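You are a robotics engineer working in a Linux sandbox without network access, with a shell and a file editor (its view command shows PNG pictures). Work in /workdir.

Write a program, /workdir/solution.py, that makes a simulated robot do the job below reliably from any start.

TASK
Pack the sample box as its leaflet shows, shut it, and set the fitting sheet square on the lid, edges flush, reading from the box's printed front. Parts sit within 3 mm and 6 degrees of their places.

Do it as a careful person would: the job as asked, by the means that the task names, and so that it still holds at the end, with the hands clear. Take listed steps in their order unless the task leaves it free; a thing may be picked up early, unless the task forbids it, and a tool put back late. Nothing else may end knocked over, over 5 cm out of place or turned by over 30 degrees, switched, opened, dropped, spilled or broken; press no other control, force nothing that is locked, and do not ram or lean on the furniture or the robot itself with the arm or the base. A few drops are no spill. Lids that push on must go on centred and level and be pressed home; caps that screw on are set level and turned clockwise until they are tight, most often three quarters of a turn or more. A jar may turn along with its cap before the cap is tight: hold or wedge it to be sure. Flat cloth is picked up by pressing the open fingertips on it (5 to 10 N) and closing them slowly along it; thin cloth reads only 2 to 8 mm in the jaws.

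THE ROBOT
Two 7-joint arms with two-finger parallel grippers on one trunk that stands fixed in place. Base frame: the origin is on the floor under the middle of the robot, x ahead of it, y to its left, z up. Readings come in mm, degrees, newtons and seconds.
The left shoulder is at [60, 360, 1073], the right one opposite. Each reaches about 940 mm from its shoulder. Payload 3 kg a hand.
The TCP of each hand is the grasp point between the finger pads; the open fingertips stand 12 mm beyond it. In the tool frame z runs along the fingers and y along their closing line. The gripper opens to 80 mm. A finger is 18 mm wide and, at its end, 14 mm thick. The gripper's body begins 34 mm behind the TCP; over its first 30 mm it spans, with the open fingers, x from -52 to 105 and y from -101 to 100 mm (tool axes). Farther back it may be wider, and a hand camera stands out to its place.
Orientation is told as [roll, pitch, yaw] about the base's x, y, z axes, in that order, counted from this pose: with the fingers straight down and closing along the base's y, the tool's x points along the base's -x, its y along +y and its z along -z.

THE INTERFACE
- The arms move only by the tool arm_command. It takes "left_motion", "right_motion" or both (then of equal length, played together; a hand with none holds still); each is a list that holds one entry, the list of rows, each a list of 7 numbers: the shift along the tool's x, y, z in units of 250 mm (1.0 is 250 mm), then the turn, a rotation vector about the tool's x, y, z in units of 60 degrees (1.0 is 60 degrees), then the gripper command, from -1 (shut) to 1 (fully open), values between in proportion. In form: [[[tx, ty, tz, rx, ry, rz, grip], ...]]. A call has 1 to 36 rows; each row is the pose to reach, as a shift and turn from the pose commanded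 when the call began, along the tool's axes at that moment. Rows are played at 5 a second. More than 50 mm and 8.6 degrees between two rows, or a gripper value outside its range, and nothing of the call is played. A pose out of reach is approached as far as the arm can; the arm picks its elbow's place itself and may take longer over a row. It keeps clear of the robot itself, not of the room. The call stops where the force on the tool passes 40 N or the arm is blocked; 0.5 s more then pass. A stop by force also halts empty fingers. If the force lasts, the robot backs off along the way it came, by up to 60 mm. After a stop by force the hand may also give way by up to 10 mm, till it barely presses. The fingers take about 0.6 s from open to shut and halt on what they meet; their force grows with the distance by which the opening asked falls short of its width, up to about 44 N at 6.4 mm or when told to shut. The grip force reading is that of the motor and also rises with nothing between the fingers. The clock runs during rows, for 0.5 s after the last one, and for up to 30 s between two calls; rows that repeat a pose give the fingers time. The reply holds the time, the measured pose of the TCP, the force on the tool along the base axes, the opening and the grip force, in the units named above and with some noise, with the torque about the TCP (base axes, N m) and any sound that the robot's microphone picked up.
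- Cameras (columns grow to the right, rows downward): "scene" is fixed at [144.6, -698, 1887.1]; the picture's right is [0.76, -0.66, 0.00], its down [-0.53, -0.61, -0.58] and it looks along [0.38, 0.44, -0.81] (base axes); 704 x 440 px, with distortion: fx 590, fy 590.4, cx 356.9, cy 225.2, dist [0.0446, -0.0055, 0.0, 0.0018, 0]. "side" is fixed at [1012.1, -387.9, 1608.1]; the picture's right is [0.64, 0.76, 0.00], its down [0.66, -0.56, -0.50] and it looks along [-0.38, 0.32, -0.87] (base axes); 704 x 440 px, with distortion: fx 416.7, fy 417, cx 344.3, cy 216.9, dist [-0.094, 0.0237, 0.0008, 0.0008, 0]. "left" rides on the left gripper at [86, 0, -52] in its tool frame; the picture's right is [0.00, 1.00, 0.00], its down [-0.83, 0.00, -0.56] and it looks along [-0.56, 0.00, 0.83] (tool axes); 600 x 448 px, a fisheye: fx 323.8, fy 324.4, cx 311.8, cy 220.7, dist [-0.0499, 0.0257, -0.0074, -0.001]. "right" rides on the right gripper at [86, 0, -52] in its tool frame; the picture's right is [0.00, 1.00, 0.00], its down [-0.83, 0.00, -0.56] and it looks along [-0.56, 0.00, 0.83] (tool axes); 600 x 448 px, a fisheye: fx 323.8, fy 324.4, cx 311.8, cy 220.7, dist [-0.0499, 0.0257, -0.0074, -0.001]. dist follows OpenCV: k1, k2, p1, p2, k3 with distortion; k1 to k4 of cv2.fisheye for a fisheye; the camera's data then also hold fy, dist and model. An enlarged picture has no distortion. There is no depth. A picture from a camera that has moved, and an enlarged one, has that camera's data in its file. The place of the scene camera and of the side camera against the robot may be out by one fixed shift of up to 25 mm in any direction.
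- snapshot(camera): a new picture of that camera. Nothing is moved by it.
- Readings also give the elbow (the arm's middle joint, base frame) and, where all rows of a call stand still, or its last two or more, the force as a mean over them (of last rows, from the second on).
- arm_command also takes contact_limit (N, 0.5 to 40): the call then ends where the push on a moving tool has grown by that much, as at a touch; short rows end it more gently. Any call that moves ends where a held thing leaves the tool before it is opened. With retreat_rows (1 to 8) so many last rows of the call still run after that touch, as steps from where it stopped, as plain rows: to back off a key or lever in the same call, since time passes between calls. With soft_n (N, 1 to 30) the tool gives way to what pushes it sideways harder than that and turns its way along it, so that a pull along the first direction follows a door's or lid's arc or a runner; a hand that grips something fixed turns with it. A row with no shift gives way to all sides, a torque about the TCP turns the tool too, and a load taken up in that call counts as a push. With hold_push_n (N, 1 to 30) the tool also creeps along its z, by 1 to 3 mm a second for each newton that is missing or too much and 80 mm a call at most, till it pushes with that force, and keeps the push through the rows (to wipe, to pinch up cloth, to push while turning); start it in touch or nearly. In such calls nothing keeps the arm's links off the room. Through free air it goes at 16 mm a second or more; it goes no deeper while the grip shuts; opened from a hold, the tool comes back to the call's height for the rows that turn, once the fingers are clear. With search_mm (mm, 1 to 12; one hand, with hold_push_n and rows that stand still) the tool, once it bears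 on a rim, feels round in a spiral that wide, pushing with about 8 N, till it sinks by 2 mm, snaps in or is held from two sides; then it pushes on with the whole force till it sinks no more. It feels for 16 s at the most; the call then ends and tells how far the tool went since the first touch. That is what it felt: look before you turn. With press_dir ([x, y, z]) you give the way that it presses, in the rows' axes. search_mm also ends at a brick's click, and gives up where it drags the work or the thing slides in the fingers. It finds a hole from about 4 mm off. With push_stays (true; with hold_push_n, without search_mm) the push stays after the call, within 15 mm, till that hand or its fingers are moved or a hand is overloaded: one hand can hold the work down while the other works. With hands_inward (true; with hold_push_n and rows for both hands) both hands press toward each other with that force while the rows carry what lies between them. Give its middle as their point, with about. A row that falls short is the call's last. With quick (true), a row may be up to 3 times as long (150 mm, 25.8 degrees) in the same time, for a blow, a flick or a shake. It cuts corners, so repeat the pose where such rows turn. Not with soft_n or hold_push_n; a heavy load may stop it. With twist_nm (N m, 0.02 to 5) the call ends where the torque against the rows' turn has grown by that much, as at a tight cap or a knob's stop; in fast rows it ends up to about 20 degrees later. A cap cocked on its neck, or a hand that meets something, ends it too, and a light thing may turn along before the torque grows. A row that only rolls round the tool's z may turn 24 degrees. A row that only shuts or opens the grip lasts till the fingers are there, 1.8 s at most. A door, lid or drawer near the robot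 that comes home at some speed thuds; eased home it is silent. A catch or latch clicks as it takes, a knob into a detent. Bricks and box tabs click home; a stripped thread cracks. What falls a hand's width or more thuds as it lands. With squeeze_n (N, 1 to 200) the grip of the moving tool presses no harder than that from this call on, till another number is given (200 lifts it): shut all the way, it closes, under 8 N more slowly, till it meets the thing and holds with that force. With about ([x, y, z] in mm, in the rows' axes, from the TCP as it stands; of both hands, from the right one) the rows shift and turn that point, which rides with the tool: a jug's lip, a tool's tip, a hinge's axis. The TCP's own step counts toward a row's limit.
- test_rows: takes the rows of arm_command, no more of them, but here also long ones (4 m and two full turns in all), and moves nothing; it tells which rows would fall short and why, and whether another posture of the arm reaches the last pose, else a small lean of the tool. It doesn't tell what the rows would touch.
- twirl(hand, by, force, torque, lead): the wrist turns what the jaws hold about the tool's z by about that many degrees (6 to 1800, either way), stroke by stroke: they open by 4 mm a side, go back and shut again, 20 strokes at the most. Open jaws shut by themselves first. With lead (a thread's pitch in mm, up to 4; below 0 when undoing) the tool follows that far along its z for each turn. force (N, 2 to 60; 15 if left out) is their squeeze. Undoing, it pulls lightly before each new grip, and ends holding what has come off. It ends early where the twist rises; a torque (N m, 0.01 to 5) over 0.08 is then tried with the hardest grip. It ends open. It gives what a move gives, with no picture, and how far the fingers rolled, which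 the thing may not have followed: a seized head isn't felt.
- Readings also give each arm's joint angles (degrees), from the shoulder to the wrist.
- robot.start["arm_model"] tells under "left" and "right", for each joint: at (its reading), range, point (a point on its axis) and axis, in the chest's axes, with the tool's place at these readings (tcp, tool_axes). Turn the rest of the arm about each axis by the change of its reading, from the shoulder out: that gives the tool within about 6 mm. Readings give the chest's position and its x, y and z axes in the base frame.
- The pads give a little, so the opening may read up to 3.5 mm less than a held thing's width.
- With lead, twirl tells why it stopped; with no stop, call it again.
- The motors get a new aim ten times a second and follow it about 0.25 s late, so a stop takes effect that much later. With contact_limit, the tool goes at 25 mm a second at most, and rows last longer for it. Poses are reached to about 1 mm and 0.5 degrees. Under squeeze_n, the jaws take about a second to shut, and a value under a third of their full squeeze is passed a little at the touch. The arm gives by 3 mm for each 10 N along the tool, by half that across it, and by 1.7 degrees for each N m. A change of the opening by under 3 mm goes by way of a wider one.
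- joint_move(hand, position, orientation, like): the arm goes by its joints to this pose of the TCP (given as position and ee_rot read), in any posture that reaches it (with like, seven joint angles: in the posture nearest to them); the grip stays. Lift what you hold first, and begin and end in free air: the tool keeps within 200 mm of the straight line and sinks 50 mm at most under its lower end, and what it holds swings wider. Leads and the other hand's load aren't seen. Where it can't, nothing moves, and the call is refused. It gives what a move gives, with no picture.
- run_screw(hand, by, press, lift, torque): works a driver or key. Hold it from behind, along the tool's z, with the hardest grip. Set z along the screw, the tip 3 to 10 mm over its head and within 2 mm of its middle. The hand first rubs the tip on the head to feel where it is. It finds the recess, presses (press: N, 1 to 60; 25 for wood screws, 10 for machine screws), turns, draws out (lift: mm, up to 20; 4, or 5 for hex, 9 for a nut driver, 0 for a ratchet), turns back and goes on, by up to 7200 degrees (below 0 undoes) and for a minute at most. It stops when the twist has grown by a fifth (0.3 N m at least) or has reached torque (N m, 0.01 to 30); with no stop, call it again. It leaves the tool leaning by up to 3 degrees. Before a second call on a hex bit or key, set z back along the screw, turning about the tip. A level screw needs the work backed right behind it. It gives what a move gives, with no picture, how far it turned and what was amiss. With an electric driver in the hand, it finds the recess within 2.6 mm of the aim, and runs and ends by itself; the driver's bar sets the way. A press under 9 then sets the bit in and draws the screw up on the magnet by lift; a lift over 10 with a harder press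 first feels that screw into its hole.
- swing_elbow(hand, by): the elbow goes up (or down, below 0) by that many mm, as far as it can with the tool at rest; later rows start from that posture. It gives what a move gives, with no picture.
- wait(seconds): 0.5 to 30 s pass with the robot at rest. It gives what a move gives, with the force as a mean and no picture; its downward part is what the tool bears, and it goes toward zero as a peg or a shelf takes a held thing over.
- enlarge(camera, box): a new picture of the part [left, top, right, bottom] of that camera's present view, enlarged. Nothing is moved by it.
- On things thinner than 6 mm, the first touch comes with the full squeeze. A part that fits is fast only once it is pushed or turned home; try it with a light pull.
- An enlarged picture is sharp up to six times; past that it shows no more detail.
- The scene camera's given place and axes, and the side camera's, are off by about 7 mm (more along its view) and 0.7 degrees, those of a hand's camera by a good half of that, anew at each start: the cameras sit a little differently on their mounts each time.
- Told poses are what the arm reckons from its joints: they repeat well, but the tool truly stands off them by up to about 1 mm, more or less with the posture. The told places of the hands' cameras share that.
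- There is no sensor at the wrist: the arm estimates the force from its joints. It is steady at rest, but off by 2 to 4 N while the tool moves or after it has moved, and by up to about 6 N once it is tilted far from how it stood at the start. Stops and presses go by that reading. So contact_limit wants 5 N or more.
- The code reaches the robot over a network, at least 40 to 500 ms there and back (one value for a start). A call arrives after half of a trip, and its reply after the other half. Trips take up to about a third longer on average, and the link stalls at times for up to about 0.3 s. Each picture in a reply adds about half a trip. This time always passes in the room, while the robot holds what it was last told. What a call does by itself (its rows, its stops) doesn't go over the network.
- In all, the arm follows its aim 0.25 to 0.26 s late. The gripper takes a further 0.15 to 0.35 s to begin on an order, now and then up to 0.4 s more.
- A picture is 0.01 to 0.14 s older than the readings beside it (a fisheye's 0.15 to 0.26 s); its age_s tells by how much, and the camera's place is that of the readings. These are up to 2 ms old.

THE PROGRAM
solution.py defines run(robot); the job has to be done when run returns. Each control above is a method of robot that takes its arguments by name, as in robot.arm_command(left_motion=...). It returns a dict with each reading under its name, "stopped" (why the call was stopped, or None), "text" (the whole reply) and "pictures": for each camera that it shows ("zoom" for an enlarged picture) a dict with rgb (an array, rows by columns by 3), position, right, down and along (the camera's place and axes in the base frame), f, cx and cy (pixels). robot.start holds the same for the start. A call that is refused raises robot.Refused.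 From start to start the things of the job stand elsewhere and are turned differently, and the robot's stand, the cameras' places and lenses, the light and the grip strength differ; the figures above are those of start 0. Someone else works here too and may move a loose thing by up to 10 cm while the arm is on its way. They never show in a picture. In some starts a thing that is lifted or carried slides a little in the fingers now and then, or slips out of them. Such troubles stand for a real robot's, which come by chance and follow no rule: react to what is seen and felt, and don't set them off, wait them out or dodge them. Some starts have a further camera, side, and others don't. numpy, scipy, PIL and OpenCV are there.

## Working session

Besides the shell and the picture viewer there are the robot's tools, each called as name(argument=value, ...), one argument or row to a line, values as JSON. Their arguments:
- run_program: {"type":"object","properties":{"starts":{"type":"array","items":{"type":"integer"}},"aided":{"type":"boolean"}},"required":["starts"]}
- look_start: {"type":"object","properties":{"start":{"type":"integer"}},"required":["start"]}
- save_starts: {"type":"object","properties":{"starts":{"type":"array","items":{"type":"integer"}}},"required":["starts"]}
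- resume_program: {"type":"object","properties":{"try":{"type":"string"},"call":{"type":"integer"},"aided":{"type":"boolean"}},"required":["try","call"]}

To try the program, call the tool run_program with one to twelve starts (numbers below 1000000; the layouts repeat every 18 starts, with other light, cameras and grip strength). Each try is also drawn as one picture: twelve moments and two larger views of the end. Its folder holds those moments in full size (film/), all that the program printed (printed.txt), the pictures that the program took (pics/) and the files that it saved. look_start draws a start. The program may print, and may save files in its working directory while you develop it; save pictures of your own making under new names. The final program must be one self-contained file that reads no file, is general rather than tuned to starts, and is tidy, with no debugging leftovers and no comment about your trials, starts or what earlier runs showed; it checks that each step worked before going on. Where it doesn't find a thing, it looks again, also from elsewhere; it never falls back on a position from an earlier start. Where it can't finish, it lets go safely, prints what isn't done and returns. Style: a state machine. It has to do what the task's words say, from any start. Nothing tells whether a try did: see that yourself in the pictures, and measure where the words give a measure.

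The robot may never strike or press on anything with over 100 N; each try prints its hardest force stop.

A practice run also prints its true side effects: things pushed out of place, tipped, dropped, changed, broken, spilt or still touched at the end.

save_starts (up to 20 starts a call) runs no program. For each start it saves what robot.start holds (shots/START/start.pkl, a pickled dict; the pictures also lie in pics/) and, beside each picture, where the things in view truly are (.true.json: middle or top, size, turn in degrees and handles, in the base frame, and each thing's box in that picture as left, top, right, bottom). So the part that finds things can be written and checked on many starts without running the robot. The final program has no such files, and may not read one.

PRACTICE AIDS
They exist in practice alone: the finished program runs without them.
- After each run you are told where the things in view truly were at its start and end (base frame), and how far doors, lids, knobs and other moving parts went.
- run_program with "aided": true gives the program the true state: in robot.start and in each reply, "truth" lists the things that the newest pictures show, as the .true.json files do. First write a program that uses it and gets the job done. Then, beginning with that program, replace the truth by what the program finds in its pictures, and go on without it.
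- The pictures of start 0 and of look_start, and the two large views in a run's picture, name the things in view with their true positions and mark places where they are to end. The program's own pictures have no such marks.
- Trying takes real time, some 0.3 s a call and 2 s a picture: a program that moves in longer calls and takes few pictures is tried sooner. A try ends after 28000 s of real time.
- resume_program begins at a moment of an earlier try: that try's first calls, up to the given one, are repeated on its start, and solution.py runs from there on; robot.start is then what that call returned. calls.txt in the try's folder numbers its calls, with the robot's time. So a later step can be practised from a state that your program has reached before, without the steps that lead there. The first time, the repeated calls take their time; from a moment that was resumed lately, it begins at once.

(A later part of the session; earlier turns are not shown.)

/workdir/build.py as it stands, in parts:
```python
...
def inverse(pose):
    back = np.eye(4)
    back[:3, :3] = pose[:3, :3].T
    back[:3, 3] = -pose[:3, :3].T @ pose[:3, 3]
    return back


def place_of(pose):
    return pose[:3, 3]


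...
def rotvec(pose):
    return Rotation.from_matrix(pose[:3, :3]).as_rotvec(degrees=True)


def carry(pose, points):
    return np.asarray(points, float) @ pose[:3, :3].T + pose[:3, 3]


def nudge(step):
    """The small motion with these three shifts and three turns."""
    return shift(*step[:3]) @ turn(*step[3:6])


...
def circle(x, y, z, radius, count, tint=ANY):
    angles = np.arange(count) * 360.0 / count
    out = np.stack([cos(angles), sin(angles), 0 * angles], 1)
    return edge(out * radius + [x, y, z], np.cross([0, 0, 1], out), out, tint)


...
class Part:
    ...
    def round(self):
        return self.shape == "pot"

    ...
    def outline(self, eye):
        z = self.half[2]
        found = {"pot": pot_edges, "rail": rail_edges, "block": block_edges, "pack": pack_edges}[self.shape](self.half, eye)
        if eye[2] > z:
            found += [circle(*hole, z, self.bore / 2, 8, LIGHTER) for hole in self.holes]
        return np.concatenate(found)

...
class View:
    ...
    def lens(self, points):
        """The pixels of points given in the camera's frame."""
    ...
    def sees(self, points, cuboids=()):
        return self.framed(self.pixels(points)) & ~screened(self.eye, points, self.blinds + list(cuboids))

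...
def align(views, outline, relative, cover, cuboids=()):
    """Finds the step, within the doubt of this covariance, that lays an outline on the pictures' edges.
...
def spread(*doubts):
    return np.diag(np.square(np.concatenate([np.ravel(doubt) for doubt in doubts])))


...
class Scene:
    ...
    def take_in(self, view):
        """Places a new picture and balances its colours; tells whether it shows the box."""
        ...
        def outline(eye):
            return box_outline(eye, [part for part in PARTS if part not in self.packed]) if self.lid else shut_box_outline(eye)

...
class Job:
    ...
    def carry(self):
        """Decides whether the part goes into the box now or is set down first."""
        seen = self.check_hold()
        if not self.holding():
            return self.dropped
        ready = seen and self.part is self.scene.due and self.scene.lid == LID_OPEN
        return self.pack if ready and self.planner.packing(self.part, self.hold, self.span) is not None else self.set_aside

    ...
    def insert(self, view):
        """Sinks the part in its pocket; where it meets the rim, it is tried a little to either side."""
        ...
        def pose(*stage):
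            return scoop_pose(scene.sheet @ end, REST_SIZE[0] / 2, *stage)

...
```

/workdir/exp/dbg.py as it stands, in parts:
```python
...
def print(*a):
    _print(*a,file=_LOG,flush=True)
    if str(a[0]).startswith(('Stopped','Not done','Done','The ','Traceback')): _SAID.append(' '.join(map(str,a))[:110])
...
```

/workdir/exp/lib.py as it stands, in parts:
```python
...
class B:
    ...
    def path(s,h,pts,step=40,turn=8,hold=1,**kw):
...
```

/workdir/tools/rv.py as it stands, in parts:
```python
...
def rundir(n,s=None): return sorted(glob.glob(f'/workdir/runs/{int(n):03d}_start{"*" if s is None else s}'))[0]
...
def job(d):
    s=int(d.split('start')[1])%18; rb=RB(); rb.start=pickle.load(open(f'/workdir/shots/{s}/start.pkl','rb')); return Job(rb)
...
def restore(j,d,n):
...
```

View /tmp/a.png

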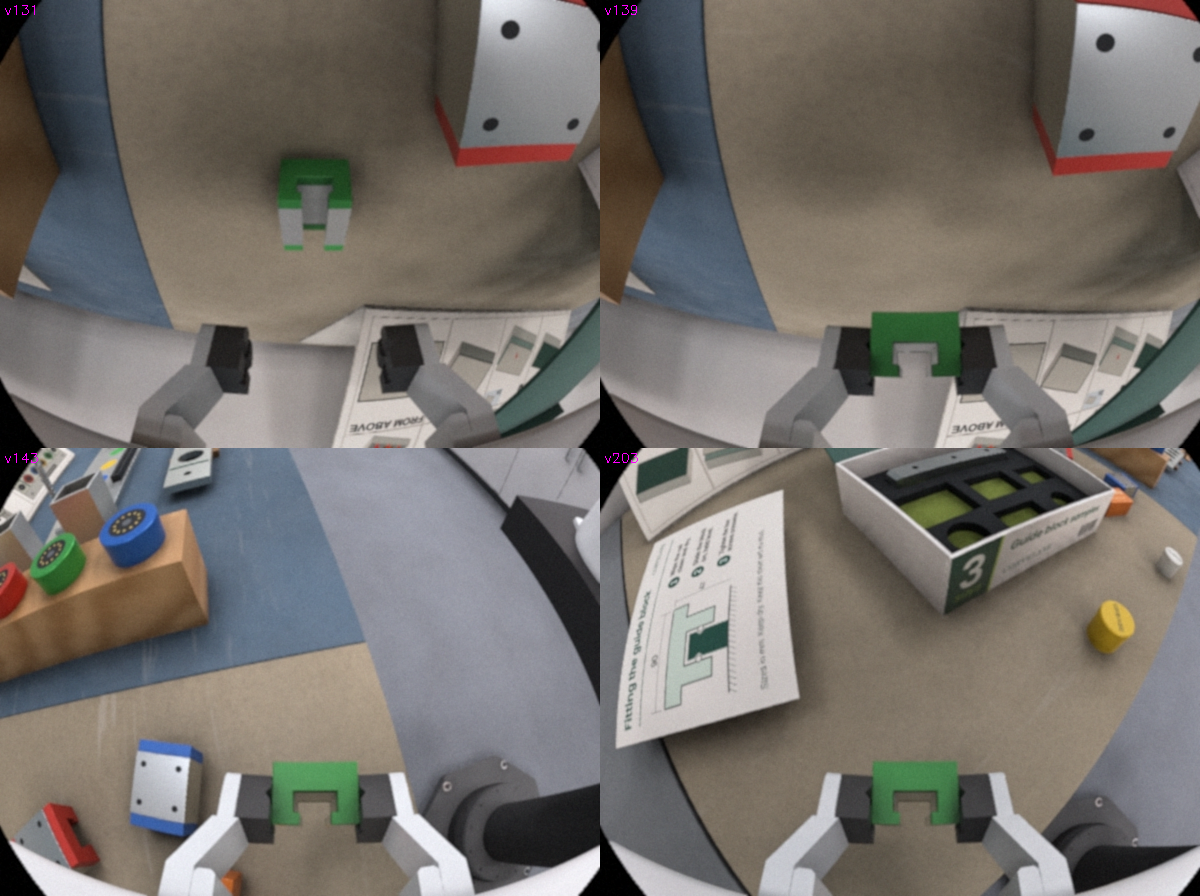

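```bash
cd /workdir; cat src/30_vision.py | sed -n 1,302p
```

```text
# ---------------------------------------------------------------- pictures

GAMMA = 1.8
BENCH_COLOUR = np.array([170.0, 152.0, 128.0])
COLOURS = {  # hue, saturation and brightness in a picture that is balanced on the bench's colour
    "red": ((-12, 13), (0.33, 1), (70, 999)),
    "orange": ((15, 37), (0.38, 1), (190, 999)),
    "yellow": ((40, 61), (0.45, 1), (140, 999)),
    "green": ((85, 136), (0.2, 1), (70, 999)),
    "teal": ((105, 180), (0.12, 1), (35, 170)),
    "blue": ((212, 236), (0.3, 1), (70, 999)),
    "white": ((-30, 330), (0, 0.15), (200, 999)),
    "steel": ((-30, 330), (0, 0.14), (90, 999)),
    "black": ((-30, 330), (0, 0.45), (0, 85)),
    "bench": ((24, 46), (0.16, 0.35), (95, 235)),
    "dull": ((-30, 330), (0, 0.35), (75, 200)),
}


def camera_pose(picture):
    pose = shift(*picture["position"])
    axes = np.array([picture["right"], picture["down"], picture["along"]], float).T
    pose[:3, :3] = Rotation.from_matrix(axes).as_matrix()
    return pose


class View:
    """One picture from a hand's camera, with the camera's place and the hand that was in the way."""

    def __init__(self, picture, hand, tool, opening):
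        self.hand, self.tool, self.opening = hand, tool, opening
        self.told = self.pose = camera_pose(picture)
        self.mount = inverse(tool) @ self.told
        self.focus = np.array([picture["f"], picture.get("fy", picture["f"])])
        self.centre = np.array([picture["cx"], picture["cy"]])
        self.bend = picture["dist"] if picture.get("model") == "fisheye" else None
        self.light = cv2.GaussianBlur(np.asarray(picture["rgb"], np.float32) ** GAMMA, (0, 0), 0.6)
        self.rgb = self.light ** (1 / GAMMA)
        self.hsv, self.zoom, self.shows_box = None, None, False
        self.blinds = [(pose, half + 2.0) for pose, half in finger_cuboids(tool, opening) + palm_cuboids(tool)]

    @property
    def eye(self):
        return place_of(self.pose)

    @property
    def true_tool(self):
        """Where the tool stands against the things in this picture."""
        return self.pose @ inverse(self.mount)

    def aim(self, pose):
        """The pose to ask of the arm, so that the tool gets to this pose among the things in the picture."""
        return self.tool @ inverse(self.true_tool) @ pose

    def locate(self, pose):
        """Where among the things in the picture the tool stands, when the arm tells this pose."""
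        return self.true_tool @ inverse(self.tool) @ pose

    def add_zoom(self, picture):
        """Keeps an enlarged picture that was taken from the same place."""
        self.zoom = View(picture, self.hand, self.tool, self.opening)
        self.zoom.pose = self.pose @ inverse(self.told) @ self.zoom.told

    def sharpness(self, frame):
        """The pixels to a mm on a face, given as a frame with z out of it; none if it is seen nearly edge-on."""
        toward = carry(inverse(frame), self.eye)
        return self.focus[0] * toward[2] / (toward @ toward) * (unit(toward)[2] > 0.25)

    def lens(self, points):
        """The pixels of points given in the camera's frame."""
        aside = np.maximum(np.hypot(points[..., 0], points[..., 1]), 1e-9)
        angle = np.arctan2(aside, points[..., 2])
        if self.bend is None:
            radius = np.tan(np.minimum(angle, 1.4))
        else:
            angle = np.minimum(angle, 1.3)
            radius = angle * np.polyval([*self.bend[::-1], 1.0], angle ** 2)
        return points[..., :2] * (radius / aside)[..., None] * self.focus + self.centre

    def pixels(self, points):
        return self.lens(carry(inverse(self.pose), points))

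    def framed(self, pixels, border=3):
        inside = ((pixels >= border) & (pixels < np.array(self.rgb.shape[1::-1]) - 1 - border)).all(-1)
        return inside & (np.linalg.norm((pixels - self.centre) / self.focus, axis=-1) < 0.97)

    def sees(self, points, cuboids=()):
        return self.framed(self.pixels(points)) & ~screened(self.eye, points, self.blinds + list(cuboids))

    def sample(self, pixels, image=None):
        """Reads the picture, or a map of it, at a two-dimensional array of pixels."""
        return cv2.remap(self.rgb if image is None else image, pixels.astype(np.float32), None,
                         cv2.INTER_LINEAR, borderMode=cv2.BORDER_REPLICATE)

    def balance(self, bench):
        """Takes the light and the camera's cast out, given how the bench looks; what is burnt out counts as brighter still."""
        burnt = self.rgb > 248
        rgb = np.where(burnt.all(-1, keepdims=True), 255, self.rgb * BENCH_COLOUR / bench * (1 + 0.15 * burnt))
        self.hsv = cv2.cvtColor(rgb.astype(np.float32), cv2.COLOR_RGB2HSV)
        self.hsv[..., 0] = (self.hsv[..., 0] + 30) % 360 - 30

    def shows(self, colour, shade=1.0):
        low, high = np.array(COLOURS[colour]).T
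        return ((self.hsv >= low * [1, 1, shade]) & (self.hsv <= high)).all(-1).astype(np.float32)

    def read_at(self, points, image, cuboids):
        """A map's values at those of the points that are in sight; nothing, if few are."""
        seen = points[self.sees(points, cuboids)]
        return self.sample(self.pixels(seen)[None], image)[0] if len(seen) > 0.25 * len(points) else np.zeros(1)

    def share(self, colour, points, cuboids=()):
        return self.read_at(points, self.shows(colour), cuboids).mean()

    def ink(self, points, cuboids=()):
        """How much darker than the paper the print makes this stretch of it."""
        values = self.read_at(points, self.rgb[..., 0], cuboids) + 1.0
        return 1 - values.mean() / np.percentile(values, 80)

    def spots(self, frame, holes, bore, cuboids):
        """How much darker than all that is round them these holes in a face look, or None if they are hidden."""
        rings = np.array([np.r_[[(*hole, 0)], circle(*hole, 0, 1.1 * bore, 10)[:, 0]] for hole in holes])
        rings = rings[self.sees(carry(frame, rings), cuboids).all(1)]
        if not len(rings):
            return None
        shades = np.array([self.sample(self.pixels(carry(frame @ shift(x, y), rings))).sum(-1) + 10
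                           for x, y in product((-0.35 * bore, 0, 0.35 * bore), repeat=2)])
        return np.median(1 - shades[..., 0] / shades[..., 1:].min(-1), 1).max()

    def lettering(self, frame, half_x, half_y, light, cuboids):
        """How clearly the middle of a face shows fine strokes of light or of dark print, or None if it is hidden."""
        points = plane(frame, (-half_x, half_x), (-half_y, half_y), 0.0, 0.25)
        seen = self.sees(points, cuboids)
        if seen.mean() < 0.7:
            return None
        face = cv2.GaussianBlur(self.sample(self.pixels(points)), (0, 0), 1.0)
        strokes = cv2.morphologyEx(face, cv2.MORPH_TOPHAT if light else cv2.MORPH_BLACKHAT, np.ones((9, 9)))
        return np.percentile(strokes.max(-1)[seen], 85) / np.median(face.max(-1) + 10)

    def bare(self):
        """The wide, even, dull stretches of the picture: bench tops and floor."""
        smooth = cv2.GaussianBlur(self.rgb, (0, 0), 1.0)
        spread_near = cv2.morphologyEx(smooth, cv2.MORPH_GRADIENT, np.ones((3, 3))).max(-1)
        even = (self.shows("dull") + self.shows("bench") > 0) & (spread_near < 0.12 * smooth.max(-1))
        even = cv2.morphologyEx(even.astype(np.uint8), cv2.MORPH_OPEN, np.ones((5, 5)))
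        _, labels, stats, _ = cv2.connectedComponentsWithStats(even, connectivity=4)
        return cv2.dilate(even * (stats[labels, cv2.CC_STAT_AREA] > 2500), np.ones((3, 3)))


def plane(frame, x_span, y_span, z, cell):
    x, y = np.meshgrid(np.arange(*x_span, cell), np.arange(*y_span, cell), indexing="ij")
    return carry(frame, np.stack([x, y, np.full_like(x, z)], -1))


def search(views, pattern, radius, frame, spans, z, yaws, cuboids=(), cell=2.5, count=4):
    """The best places and yaws of a colour pattern in a level plane, as (score, pose), best first."""
    points = plane(frame, *spans, z, cell)
    steps = np.arange(-(radius // cell), radius // cell + 1) * cell
    x, y = np.meshgrid(steps, steps, indexing="ij")
    seen = [view.sees(points, cuboids) for view in views]
    pixels = [view.pixels(points) for view in views]
    maps = {colour: (sum(view.sample(at, view.shows(colour)) * clear for view, at, clear in zip(views, pixels, seen))
                     / np.maximum(sum(seen), 1)).astype(np.float32) for colour in pattern(x, y)}
    scores = []
    for yaw in yaws:
        turned = pattern(x * cos(yaw) + y * sin(yaw), y * cos(yaw) - x * sin(yaw))
        scores.append(np.mean([cv2.filter2D(maps[colour], -1, (wanted / wanted.sum() - banned / banned.sum()),
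                                            borderType=cv2.BORDER_CONSTANT)
                               for colour, (wanted, banned) in turned.items()], 0))
    best, best_yaw = np.max(scores, 0), np.asarray(yaws)[np.argmax(scores, 0)]
    found = []
    for _ in range(count):
        at = np.unravel_index(best.argmax(), best.shape)
        found.append((best[at], shift(*points[at]) @ turn_of(frame) @ turn(z=best_yaw[at])))
        best[np.linalg.norm(points - points[at], axis=-1) < 15] = -1
    return found


def anneal(score, places, size, groups=6):
    """Poses of a thing of this size that score well, one from each of several searches that begin at these places.

    score(places, turns) rates many poses at once.
    """
    random = np.random.default_rng(0)
    found = []
    for _ in range(groups):
        middles = random.choice(places, 800)
        turns = Rotation.random(len(middles), random)
        for reach in np.geomspace(7.0, 0.7, 12):
            middles = middles + random.normal(0, reach, middles.shape)
            turns = Rotation.from_rotvec(random.normal(0, reach, middles.shape) * 2 / size) * turns
            best = np.argsort(-score(middles, turns.as_matrix()))[:40].repeat(10)
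            middles, turns = middles[best], turns[best]
        found.append(shift(*middles[0]) @ turn(*turns[0].as_rotvec(degrees=True)))
    return found


# ---------------------------------------------------------------- fitting outlines

@dataclass
class Fit:
    step: np.ndarray
    cover: np.ndarray
    samples: int = 0
    matched: int = 0
    score: float = 0.0
    surprise: float = 0.0

    @property
    def share(self):
        return self.matched / max(self.samples, 1)

    @property
    def weight(self):
        return self.score - 0.4 * (self.samples - self.matched)

    @property
    def merit(self):
        return self.score - self.surprise


def crossings(view, pixels, normals, tints, radius):
    """Where edges cross the normal through each pixel, and how clear they are, from 0 to 1."""
    steps = np.arange(-radius - 1, radius + 1.1, 0.5)
    line = pixels[:, None] + steps[:, None] * normals[:, None]
    aside = (normals[:, ::-1] * [1, -1])[:, None]
    light = sum(view.sample(line + way * aside, view.light) for way in (-1.0, 0.0, 1.0)) / 3

    def rising(profile):
        change = profile[:, 2:] - profile[:, :-2]
        return np.where(tints.any(1)[:, None], (change * tints[:, None]).sum(-1), np.linalg.norm(change, axis=-1))

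    rise, contrast = rising(light), rising(light ** (1 / GAMMA))
    before, here, after = rise[:, :-2], rise[:, 1:-1], rise[:, 2:]
    peaks = np.where((here > before) & (here >= after), np.maximum(contrast[:, 1:-1] - 3.0, 0), 0)
    places = steps[2:-2] + 0.25 * (before - after) / np.minimum(before - 2 * here + after, -1e-6)
    best = np.argsort(-peaks, axis=1)[:, :6]
    peaks, places = np.take_along_axis(peaks, best, 1), np.take_along_axis(places, best, 1)
    return np.where(peaks > 0, places, 0), peaks / (peaks + 5.0)


def observe(view, outline, relative, step, cover, cuboids):
    """How the outline's samples move with the step, and the edges that lie within their doubt."""
    seen = relative(view, step)
    edges = outline(place_of(inverse(seen)))
    edges = edges[view.sees(carry(view.pose @ seen, edges[:, 0]), cuboids)]
    if not len(edges):
        return np.zeros((0, len(step))), np.zeros((0, 6)), np.zeros((0, 6))
    pixels, along, across = (view.lens(carry(seen, edges[:, 0] + 0.1 * way)) for way in (0, edges[:, 1], edges[:, 2]))
    normals = unit((along - pixels)[:, ::-1] * [1, -1])
    normals *= np.where(((across - pixels) * normals).sum(1) < 0, -1, 1)[:, None]
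    slopes = np.stack([((view.lens(carry(relative(view, step + 0.01 * axis), edges[:, 0])) - pixels) * normals).sum(1)
                       for axis in np.eye(len(step))], 1) / 0.01
    doubt = np.sqrt(((slopes @ cover) * slopes).sum(1))
    radius = np.ceil(np.clip(3 * np.percentile(doubt, 80), 3, 60))
    return (slopes, *crossings(view, pixels, normals, edges[:, 3], radius))


def agreement(moves, places, clear, blur):
    return (clear * np.exp(-0.5 * ((moves[..., None] - places) / blur) ** 2)).max(-1)


def pull_in(change, slopes, places, clear, back, precision, blur):
    """Draws the outline onto the edges near it while the reach of each edge shrinks."""
    for width in np.geomspace(blur, 0.6, 8):
        pull = clear * np.exp(-0.5 * (((slopes @ change)[:, None] - places) / width) ** 2)
        pull /= (pull.sum(1, keepdims=True) + 0.25) * max(width, 1.2) ** 2
        firmness = precision + slopes.T @ (slopes * pull.sum(1)[:, None])
        change = np.linalg.solve(firmness, slopes.T @ (pull * places).sum(1) + precision @ back)
    return change, firmness


def align(views, outline, relative, cover, cuboids=()):
    """Finds the step, within the doubt of this covariance, that lays an outline on the pictures' edges.

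    relative(view, step) is the thing's pose in the camera's frame, outline(eye) its edges.
    """
    precision = np.linalg.inv(cover)
    fit = Fit(np.zeros(len(cover)), cover)
    for narrowing in (1.0, 0.2, 0.0):
        doubt = cover * narrowing ** 2
        slopes, places, clear = (np.concatenate(column) for column in zip(
            *(observe(view, outline, relative, fit.step, doubt, cuboids) for view in views)))
        if len(slopes) < 12:
            return Fit(np.zeros(len(cover)), cover)
        draws = np.random.default_rng(0).standard_normal((1 + int(2500 * narrowing), len(cover)))
        draws = 1.2 * narrowing * draws @ np.linalg.cholesky(cover).T
        draws[0] = 0
        few = slice(None, None, len(slopes) // 150 + 1)
        moves = draws @ slopes[few].T
        blur = max(1.0, moves.std() / 4)
        votes = agreement(moves, places[few], clear[few], blur).sum(1)
        trials = [pull_in(draws[i], slopes, places, clear, -fit.step, precision, blur) for i in np.argsort(-votes)[:6]]
        change, firmness = max(trials, key=lambda trial: agreement(slopes @ trial[0], places, clear, 0.8).sum()
                               - 0.5 * (fit.step + trial[0]) @ precision @ (fit.step + trial[0]))
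        hits = agreement(slopes @ change, places, clear, 0.8)
        step = fit.step + change
        fit = Fit(step, np.linalg.inv(firmness), len(hits), (hits > 0.25).sum(), hits.sum(), 0.5 * step @ precision @ step)
    return fit


def spread(*doubts):
    return np.diag(np.square(np.concatenate([np.ravel(doubt) for doubt in doubts])))
```

```bash
cd /workdir; cat src/20_things.py
```

```text
# ---------------------------------------------------------------- the things

TABLE = 730.0
BOX_DEPTH, BOX_WIDTH, BOX_HEIGHT, WALL = 152.0, 214.0, 58.0, 3.0
FOAM_TOP, POCKET_FLOOR, POCKET_PLAY, SEAT = 34.0, 25.0, 1.0, 24.3
LID_THICKNESS, LID_LIP = 2.5, 20.0
LID_TOP = BOX_HEIGHT + LID_THICKNESS
LID_OPEN, LID_AJAR = 150.0, 22.0
SHEET_LENGTH, SHEET_WIDTH, SHEET_THICKNESS = 210.0, 148.0, 1.0
REST_SIZE = 145.0, 85.0, 35.0
LEAFLET_LEAN = 20.0
RACK_HEADS = {"blue": -93, "green": -31, "red": 31, "yellow": 93}

ANY, DARKER, LIGHTER = np.zeros(3), -unit(np.ones(3)), unit(np.ones(3))
LESS_OLIVE = unit(np.array([-0.7, -1.0, 0.2]))


def edge(points, along, across, tint=ANY):
    """Edge samples: a point, the edge's way, the way across it and how the colour changes that way."""
    return np.stack(np.broadcast_arrays(points, along, across, tint), 1).astype(float)


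def stroke(start, end, across, tint=ANY, spacing=3.0):
    start, end = np.array(start, float), np.array(end, float)
    length = np.linalg.norm(end - start)
    count = int(np.clip(length / spacing, 3, 24))
    inset = min(2.5, length / 5) / length
    return edge(start + np.outer(np.linspace(inset, 1 - inset, count), end - start), unit(end - start), across, tint)


def rectangle(x, y, z, half_x, half_y, tint=ANY, spacing=3.0):
    corners = np.array([[1, -1, 0], [1, 1, 0], [-1, 1, 0], [-1, -1, 0]])
    points = corners * [half_x, half_y, 0] + [x, y, z]
    return np.concatenate([stroke(points[i - 1], points[i], (corners[i - 1] + corners[i]) / 2, tint, spacing)
                           for i in range(4)])


def circle(x, y, z, radius, count, tint=ANY):
    angles = np.arange(count) * 360.0 / count
    out = np.stack([cos(angles), sin(angles), 0 * angles], 1)
    return edge(out * radius + [x, y, z], np.cross([0, 0, 1], out), out, tint)


def facing(edges, eye):
    """How far the upright face under each sample is turned to the eye, as a cosine."""
    return (unit(eye - edges[:, 0]) * edges[:, 2]).sum(1)


def cuboid_edges(half, eye):
    """The outline and the creases of a cuboid; a crease beside a face seen edge-on is left out."""
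    found = []
    for along in range(3):
        for signs in ((1, 1), (1, -1), (-1, 1), (-1, -1)):
            normals = np.delete(np.eye(3), along, 0) * np.array(signs)[:, None]
            middle, reach = normals.sum(0) * half, np.eye(3)[along] * half
            low, high = sorted(normals @ unit(eye - middle))
            if low < 0 < high or low > 0.1:
                found.append(stroke(middle - reach, middle + reach, normals.sum(0)))
    return found


def block_edges(half, eye):
    """A show block's steel body and its two end caps, which are a little lower and narrower."""
    x, y, z = half
    body, drop = 0.72 * x + 0.15, 0.45
    caps = np.concatenate(cuboid_edges(half - [0, 0.4, drop], eye + [0, 0, drop]))
    caps[:, 0, 2] -= drop
    found = [caps[(np.abs(caps[:, 0, 0]) > body) | (caps[:, 0, 2] < 0) | (eye[2] <= z)]]
    side = np.sign(eye[1]) * y
    if unit(eye - [0, side, 0])[1] * np.sign(side) > 0.5:
        found += [stroke((end * body, side, -z), (end * body, side, z), (end, 0, 0)) for end in (1, -1)]
    return found + [rectangle(0, 0, z, body, y - 0.15)] * int(eye[2] > z)


def pack_edges(half, eye):
    """The pack is a carton, a shade smaller than its nominal size."""
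    return cuboid_edges(half - [0.35, 0.35, 0.2], eye)


def pot_edges(half, eye):
    """A pot's lid and, below it, the body, which is a little narrower and bevelled at its foot."""
    radius, _, z = half
    lid, foot = circle(0, 0, z, radius - 0.2, 40), circle(0, 0, 3.0 - z, radius - 0.55, 24)
    found = [lid if eye[2] > z else lid[facing(lid, eye) > 0.15],
             foot[facing(foot, eye) > 0.15] if eye[2] > -z else circle(0, 0, -z, radius - 1.9, 32)]
    if abs(unit(eye)[2]) < cos(45):
        bearing, aside = np.degrees([np.arctan2(eye[1], eye[0]), np.arccos(radius / np.hypot(*eye[:2]))])
        for out in (turn(z=bearing + side * aside)[:3, 0] for side in (1, -1)):
            found.append(stroke(out * (radius - 0.55) - UP * z, out * (radius - 0.2) + UP * z, out, spacing=1.5))
    return found


def rail_edges(half, eye):
    """The rail's head, its narrower foot, and the tapers that lead to its end faces."""
    x, y, z = half
    halves = [cuboid(np.eye(4), (5.1 - x, x - 5.1), (-width, width), (0, height)) for width, height in ((y, z), (0.8 * y, -z))]
    found = []
    for pose, size in halves:
        edges = np.concatenate(cuboid_edges(size, eye - place_of(pose)))
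        edges[:, 0] += place_of(pose)
        found.append(edges)
    tip = 0.75 * z
    for end in (x, -x):
        found += [stroke((end, -width, height), (end, width, height), (end / x, 0, height / tip), spacing=2.0)
                  for width, height in ((tip, tip), (0.8 * tip, -tip))]
        found += [stroke((end, side * tip, 0), (end, side * tip, tip), (end / x, side, 0)) for side in (1, -1)]
    edges = np.concatenate(found)
    solids = [(pose, size - 0.15) for pose, size in halves] + [(np.eye(4), np.array([x - 0.15, 0.8 * tip, tip]))]
    (_, aside, up), lengthwise = edges[:, 0].T, edges[:, 1, 0] != 0
    faint = (up == 0) & (np.abs(aside) < y) | (up < tip) & ~lengthwise & (unit(eye)[2] > 0.5)
    return [edges[~screened(eye, edges[:, 0], solids) & ~faint]]


def patch(x, y, half_x, half_y):
    return (np.abs(x) <= half_x) & (np.abs(y) <= half_y)


@dataclass(frozen=True)
class Part:
    """A part to pack. Its frame lies in its middle, with x along it and z up.

    depth is how far the fingertips reach down its sides on the way into the box, squeeze how hard they hold.
    Rounded edges make a held part look farther from the camera than it is, by recess.
    """
    name: str
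    shape: str
    colour: str
    size: tuple
    pocket: tuple
    depth: float
    squeeze: float
    cap: float = 0.0
    holes: tuple = ()
    bore: float = 0.0
    recess: float = 0.0

    @property
    def half(self):
        return np.array(self.size) / 2

    @property
    def round(self):
        return self.shape == "pot"

    @property
    def rests(self):
        """The ways in which it can lie, upright first."""
        return [turn(), turn(x=180), turn(y=90)] + [turn(y=-90), turn(x=90), turn(x=-90)] * (not self.round)

    def turns(self, pose):
        """How many quarter turns between the jaws it takes to set it upright."""
        up = pose[2, :3]
        axis = np.abs(up).argmax()
        if axis == 2:
            return 0 if up[2] > 0 else 2
        return 1 if self.size[1 - axis] <= WIDEST_GRASP else 2

    def aloft(self, pose):
        """Whether it lies too high to rest on the bench alone."""
        return pose[2, 3] > TABLE + self.half[np.abs(pose[2, :3]).argmax()] + 2.5

    def grounded(self, attitude):
        """Its pose in this attitude with its lowest point at height 0."""
        up = attitude[2, :3]
        return shift(z=np.abs([np.hypot(*up[:2]), 0, up[2]] if self.round else up) @ self.half) @ attitude

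    def seat(self, above=0.0):
        """Its place in the box's frame."""
        return shift(*self.pocket, SEAT + self.half[2] + above) @ turn(z=90)

    def outline(self, eye):
        z = self.half[2]
        found = {"pot": pot_edges, "rail": rail_edges, "block": block_edges, "pack": pack_edges}[self.shape](self.half, eye)
        if eye[2] > z:
            found += [circle(*hole, z, self.bore / 2, 8, LIGHTER) for hole in self.holes]
        return np.concatenate(found)

    def pattern(self, rest):
        """For each of its colours, where that shows from above in this rest and where it must not."""
        half_x, half_y, _ = np.abs(rest[:3, :3]) @ self.half
        lengthwise = abs(rest[0, 0]) > 0.5

        def pattern(x, y):
            beyond = np.hypot(x, y) - half_x if self.round and lengthwise else np.maximum(np.abs(x) - half_x, np.abs(y) - half_y)
            body, around = beyond < -0.5, (beyond > 2) & (beyond < 9)
            if not (self.cap and lengthwise):
                return {self.colour: (body, around)}
            middle = body & (np.abs(x) < half_x - self.cap)
            return {self.colour: (body & ~middle, middle | around), "steel": (middle, around)}
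        return pattern

    def coat(self):
        """For each of its colours, points just under the surface that has it."""
        points = skin([(np.eye(4), self.half - 1)], 5.0)[:, :3]
        if self.round:
            points[:, :2] = unit(points[:, :2]) * np.abs(points[:, :2]).max(1, keepdims=True)
        bare = np.abs(points[:, 0]) < self.half[0] - self.cap
        return {self.colour: points[~bare], "steel": points[bare][::3]} if self.cap else {self.colour: points}

    def painted(self, pose):
        """Points that have its own colour and lie uppermost in this pose, from one end to the other."""
        spans = (np.linspace(0.7 - size / 2, size / 2 - 0.7, min(int(size / 1.5), 30)) for size in self.size)
        points = np.stack(np.meshgrid(*spans, indexing="ij"), -1).reshape(-1, 3)
        if self.round:
            points = points[np.hypot(points[:, 0], points[:, 1]) < self.half[0] - 0.5]
        elif self.cap:
            points = points[np.abs(points[:, 0]) > self.half[0] - self.cap]
        points = carry(pose, points)
        return points[points[:, 2] > points[:, 2].max() - 1.2]


def show_block(name, colour, size, pocket, depth):
    length, width, _ = size
    holes = tuple((0.22 * length * x, 0.33 * width * y) for x in (1, -1) for y in (1, -1))
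    return Part(name, "block", colour, size, pocket, depth, 200, 0.14 * length, holes, 0.1 * width)


RAIL = Part("rail", "rail", "steel", (140, 20, 20), (46, 0), 8, 200, holes=((-44.8, 0), (0, 0), (44.8, 0)), bore=5.6)
PARTS = (
    RAIL,
    show_block("small block", "green", (38, 26, 20), (0, -72), 10),
    show_block("medium block", "blue", (50, 34, 23), (0, -13), 8),
    show_block("large block", "red", (62, 44, 26), (0, 58), 9),
    Part("white pot", "pot", "white", (26, 26, 26), (-47, -62), 12, 25),
    Part("orange pack", "pack", "orange", (50, 28, 24), (-49, 0), 11, 25, recess=0.9),
    Part("yellow pot", "pot", "yellow", (32, 32, 28), (-47, 62), 11, 25),
)


def lid_frame(angle):
    """The lid's frame in the box's: x runs from the hinge to the free edge, z out of the inner face."""
    return shift(BOX_DEPTH / 2, 0, BOX_HEIGHT) @ turn(y=angle - 180)


def lid_cuboids(box, angle):
    lid, across = box @ lid_frame(angle), (-BOX_WIDTH / 2, BOX_WIDTH / 2)
    return [cuboid(lid, (0, BOX_DEPTH), across, (-LID_THICKNESS, 0)),
            cuboid(lid, (BOX_DEPTH - 7, BOX_DEPTH - 3), np.multiply(across, 0.95), (0, LID_LIP))]


def lid_outline(eye):
    """The lid's free edges, in its own frame."""
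    x, y = BOX_DEPTH, BOX_WIDTH / 2
    near = 0.0 if eye[2] > 0 else -LID_THICKNESS
    far = -LID_THICKNESS - near
    found = []
    for start, end, out in (((0, y), (x, y), (0, 1)), ((0, -y), (x, -y), (0, -1)), ((x, -y), (x, y), (1, 0))):
        z = far if (eye[:2] - start) @ out > 0 else near
        found.append(stroke((*start, z), (*end, z), (*out, 0), LIGHTER))
    return np.concatenate(found)


def shut_box_outline(eye):
    """The edges where the shut lid ends against the white walls or the bench, and the walls' feet."""
    top, seam, foot = (rectangle(0, 0, z, BOX_DEPTH / 2, BOX_WIDTH / 2, tint)
                       for z, tint in ((LID_TOP, LIGHTER), (BOX_HEIGHT, LIGHTER), (0, ANY)))
    return np.concatenate([top[facing(top, eye) <= 0], seam[facing(seam, eye) > 0], foot[facing(foot, eye) > 0.15]])


def sheet_outline(eye):
    top, foot = (rectangle(0, 0, z, SHEET_LENGTH / 2, SHEET_WIDTH / 2, DARKER) for z in (0, -SHEET_THICKNESS))
    return np.concatenate([top[facing(top, eye) <= 0], foot[facing(foot, eye) > 0]])


def plain_pattern(colour, half_x, half_y):
    def pattern(x, y):
        return {colour: (patch(x, y, half_x, half_y), patch(x, y, half_x + 14, half_y + 14) & ~patch(x, y, half_x + 3, half_y + 3))}
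    return pattern


def box_cuboids(box, shrink=0.0):
    """The four walls and the foam."""
    x, y, up = BOX_DEPTH / 2 - shrink, BOX_WIDTH / 2 - shrink, (0, BOX_HEIGHT - shrink)
    wall = WALL - 2 * shrink
    return [cuboid(box, (-x, x), (-y, y), (0, FOAM_TOP - shrink))] + [
        solid for side in (1, -1) for solid in (cuboid(box, (side * x, side * (x - wall)), (-y, y), up),
                                                cuboid(box, (-x, x), (side * y, side * (y - wall)), up))]


def box_outline(eye, empty):
    """The clear edges of the open box, given the parts whose pockets are empty."""
    x, y, found = BOX_DEPTH / 2, BOX_WIDTH / 2, []
    for part in empty:
        along, across, _ = part.half + POCKET_PLAY
        top, floor = (circle(*part.pocket, z, across, 24, LESS_OLIVE) if part.round else
                      rectangle(*part.pocket, z, across, along, LESS_OLIVE, 4.5) for z in (FOAM_TOP, POCKET_FLOOR))
        found += [top[facing(top, eye) > 0.02], floor[facing(floor, eye) < -0.02]]
    foam = rectangle(0, 0, FOAM_TOP, x - WALL, y - WALL, LIGHTER)
    inner = rectangle(0, 0, BOX_HEIGHT, x - WALL, y - WALL, LIGHTER)
    outer = rectangle(0, 0, BOX_HEIGHT, x, y, DARKER)
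    return np.concatenate(found + [foam[facing(foam, eye) < -0.05], inner[facing(inner, eye) > 0.03],
                                   outer[facing(outer, eye) < -0.03]])


def box_pattern(x, y):
    pockets = np.any([patch(x - part.pocket[0], y - part.pocket[1], *part.half[1::-1]) for part in PARTS], 0)
    inside, whole = (patch(x, y, BOX_DEPTH / 2 + more, BOX_WIDTH / 2 + more) for more in (-WALL, 15))
    return {"black": (inside & ~pockets, pockets | whole & ~inside)}


@dataclass(frozen=True)
class Fixture:
    """A thing that stands beside the work.

    Its pattern of colours, so wide, lies at this height somewhere in the zone; within its surroundings
    nothing but its cuboids stands on the bench.
    """
    pattern: callable
    radius: float
    height: float
    zone: tuple
    outline: callable
    cuboids: callable
    surroundings: tuple


def rack_pattern(x, y):
    rings = {colour: np.abs(np.hypot(x - at, y) - 16) < 3.5 for colour, at in RACK_HEADS.items()}
    return {colour: (ring, np.abs(np.hypot(x - RACK_HEADS[colour], y) - 16) > 8) for colour, ring in rings.items()}


def rack_outline(eye):
    top = rectangle(0, 0, 66, 125, 27, spacing=6.0)
    return np.concatenate([top[facing(top, eye) > 0]] + [circle(at, 0, 86, 20, 20) for at in RACK_HEADS.values()])


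def rack_cuboids(pose):
    """The wooden block, the tool heads in it, and the posts of the dock behind it."""
    return [cuboid(pose, (-125, 125), (-27, 27), (0, 66)), cuboid(pose, (-110, 110), (-19, 19), (0, 86)),
            cuboid(pose, (-125, 150), (-190, -60), (0, 92))]


def leaflet_pattern(x, y):
    paper, around = patch(x - 14, y, 12, 205), patch(x, y, 26, 245) & ~patch(x - 30, y, 34, 222)
    return {"steel": (paper, around), "bench": (around, paper)}


def leaflet_outline(_):
    sides = [stroke((0, side * 210, 0), (100 * sin(LEAFLET_LEAN), side * 210, 100 * cos(LEAFLET_LEAN)), (0, side, 0), DARKER)
             for side in (1, -1)]
    return np.concatenate(sides + [stroke((0, y, 0), (0, y + 140, 0), (-1, 0, 0), DARKER) for y in (-210, -70, 70)])


def leaflet_cuboids(pose):
    return [cuboid(pose @ turn(y=LEAFLET_LEAN), (-3, 150), (-212, 212), (0, 283))]


FIXTURES = (Fixture(rack_pattern, 130, 86, ((-260, 400), (-640, -200)), rack_outline, rack_cuboids, ((-190, 175), (-190, 90))),
            Fixture(leaflet_pattern, 250, 0, ((100, 480), (-460, 460)), leaflet_outline, leaflet_cuboids, ((-90, 190), (-300, 300))))


def finger_cuboids(tool, opening):
    steps = ((9, 0, 14, -8, TIP), (10, 5, 20, -15, -5), (11, 10, 27, -38, -15))
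    return [cuboid(tool, (-x, x), (side * (opening / 2 + inner), side * (opening / 2 + outer)), (back, front))
            for x, inner, outer, back, front in steps for side in (1, -1)]


def palm_cuboids(tool):
    """The gripper's body and the block on its back."""
    return [cuboid(tool, (-20, 20), (-94, 94), (-42, -34)), cuboid(tool, (-22, 22), (-101, 101), (-110, -41)),
            cuboid(tool, (-52, -22), (-18, 18), (-74, -37))]
```

```bash
cd /workdir; cat > /tmp/t1.py <<'EOF'
import sys; sys.path.insert(0,'/workdir/tools')
from rv import *
d=rundir(57,2); j=job(d); sc=j.scene
ims=[]
for n in ('v139','v143','v161','v203'):
    v,m=restore(j,d,n); sc.take_in(v); part=j.part; hold=j.hold
    def relative(_, step): return inverse(v.mount) @ nudge(step) @ hold
    print(n,'eye in part',place_of(inverse(hold)@v.mount), 'hold',place_of(hold),rotvec(hold))
    row=[]
    for doubts in ((0.01,)*6,(1.0, 0.3, 0.3, 0.3, 0.6, 0.3), (4.0, 0.3, 2.5, 0.3, 5.0, 0.3), (4.0, 0.8, 3.0, 4.0, 12.0, 2.0),(5.0, 0.8, 4.0, 2.0, 25.0, 1.0)):
        fit=align([v],part.outline,relative,spread(doubts),[])
        print('  ',fit.step,fit.samples,fit.matched,round(fit.score,1))
        seen=relative(v,fit.step); e=part.outline(place_of(inverse(seen)))[:,0]
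        vis=v.sees(carry(v.pose@seen,e))
        px=v.lens(carry(seen,e))
        im=cv2.resize(np.uint8(v.rgb[290:400,255:375,::-1]),None,fx=2.5,fy=2.5,interpolation=cv2.INTER_CUBIC)
        for p,ok in zip(px,vis): cv2.circle(im,tuple(np.int32((p-[255,290]+.5)*2.5)),1,(0,0,255) if ok else (255,0,0),-1)
        row.append(im)
    ims.append(np.hstack(row))
cv2.imwrite('/tmp/a.png',np.vstack(ims))
EOF
rm -f /tmp/a.png; python /tmp/t1.py
```

```text
v139 eye in part [-109.71    1.19  -17.88] hold [-6.8   0.   11.78] [ 37.42  -0.   176.07]
   [-0.  0.  0. -0.  0.  0.] 21 1 0.8
   [-1.82  0.05 -0.19 -0.01  0.03  0.01] 21 9 7.6
   [-0.47  0.23 -1.4  -0.04 -0.08  0.04] 22 12 9.5
   [-0.79  0.33 -0.78  0.11  3.95  0.17] 21 18 14.7
   [-0.78  0.33 -0.78 -0.03  4.04  0.05] 20 18 14.6
v143 eye in part [-109.71    1.19  -17.88] hold [-6.8   0.   11.78] [ 37.42  -0.   176.07]
   [ 0. -0.  0.  0.  0. -0.] 21 2 1.6
   [-2.63 -0.   -0.29 -0.01  0.08  0.  ] 19 8 5.4
   [-2.23  0.08 -0.77 -0.03  0.15  0.03] 18 14 10.2
   [-2.45  0.22 -0.67 -0.09 -0.22  0.22] 20 16 11.2
   [-7.19 -0.09  4.14 -0.13 15.43  0.09] 76 47 31.6
v161 eye in part [-109.63    1.29  -17.61] hold [-6.8   0.   11.78] [ 37.42  -0.   176.07]
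   [ 0. -0.  0.  0.  0. -0.] 24 3 2.2
   [-2.38 -0.   -0.26 -0.    0.07  0.  ] 19 8 5.0
   [-2.23  0.07 -0.6  -0.02 -0.05  0.02] 18 15 10.3
   [-2.4   0.2  -0.55 -0.23 -0.53  0.09] 20 17 11.3
   [-3.76  0.    0.75 -0.33  3.65 -0.  ] 16 14 9.2
v203 eye in part [-109.53    1.18  -17.26] hold [-6.8   0.   11.78] [ 37.42  -0.   176.07]
   [ 0. -0.  0.  0. -0. -0.] 20 3 1.8
   [-1.83  0.07 -0.2  -0.    0.02  0.01] 20 9 6.2
   [-2.44  0.09  0.53  0.01  3.49  0.  ] 19 14 10.0
   [-0.92  0.01  1.31  0.23 14.93 -0.1 ] 27 25 15.8
   [-3.33 -0.    0.77  0.14  2.7  -0.04] 16 14 9.1
```

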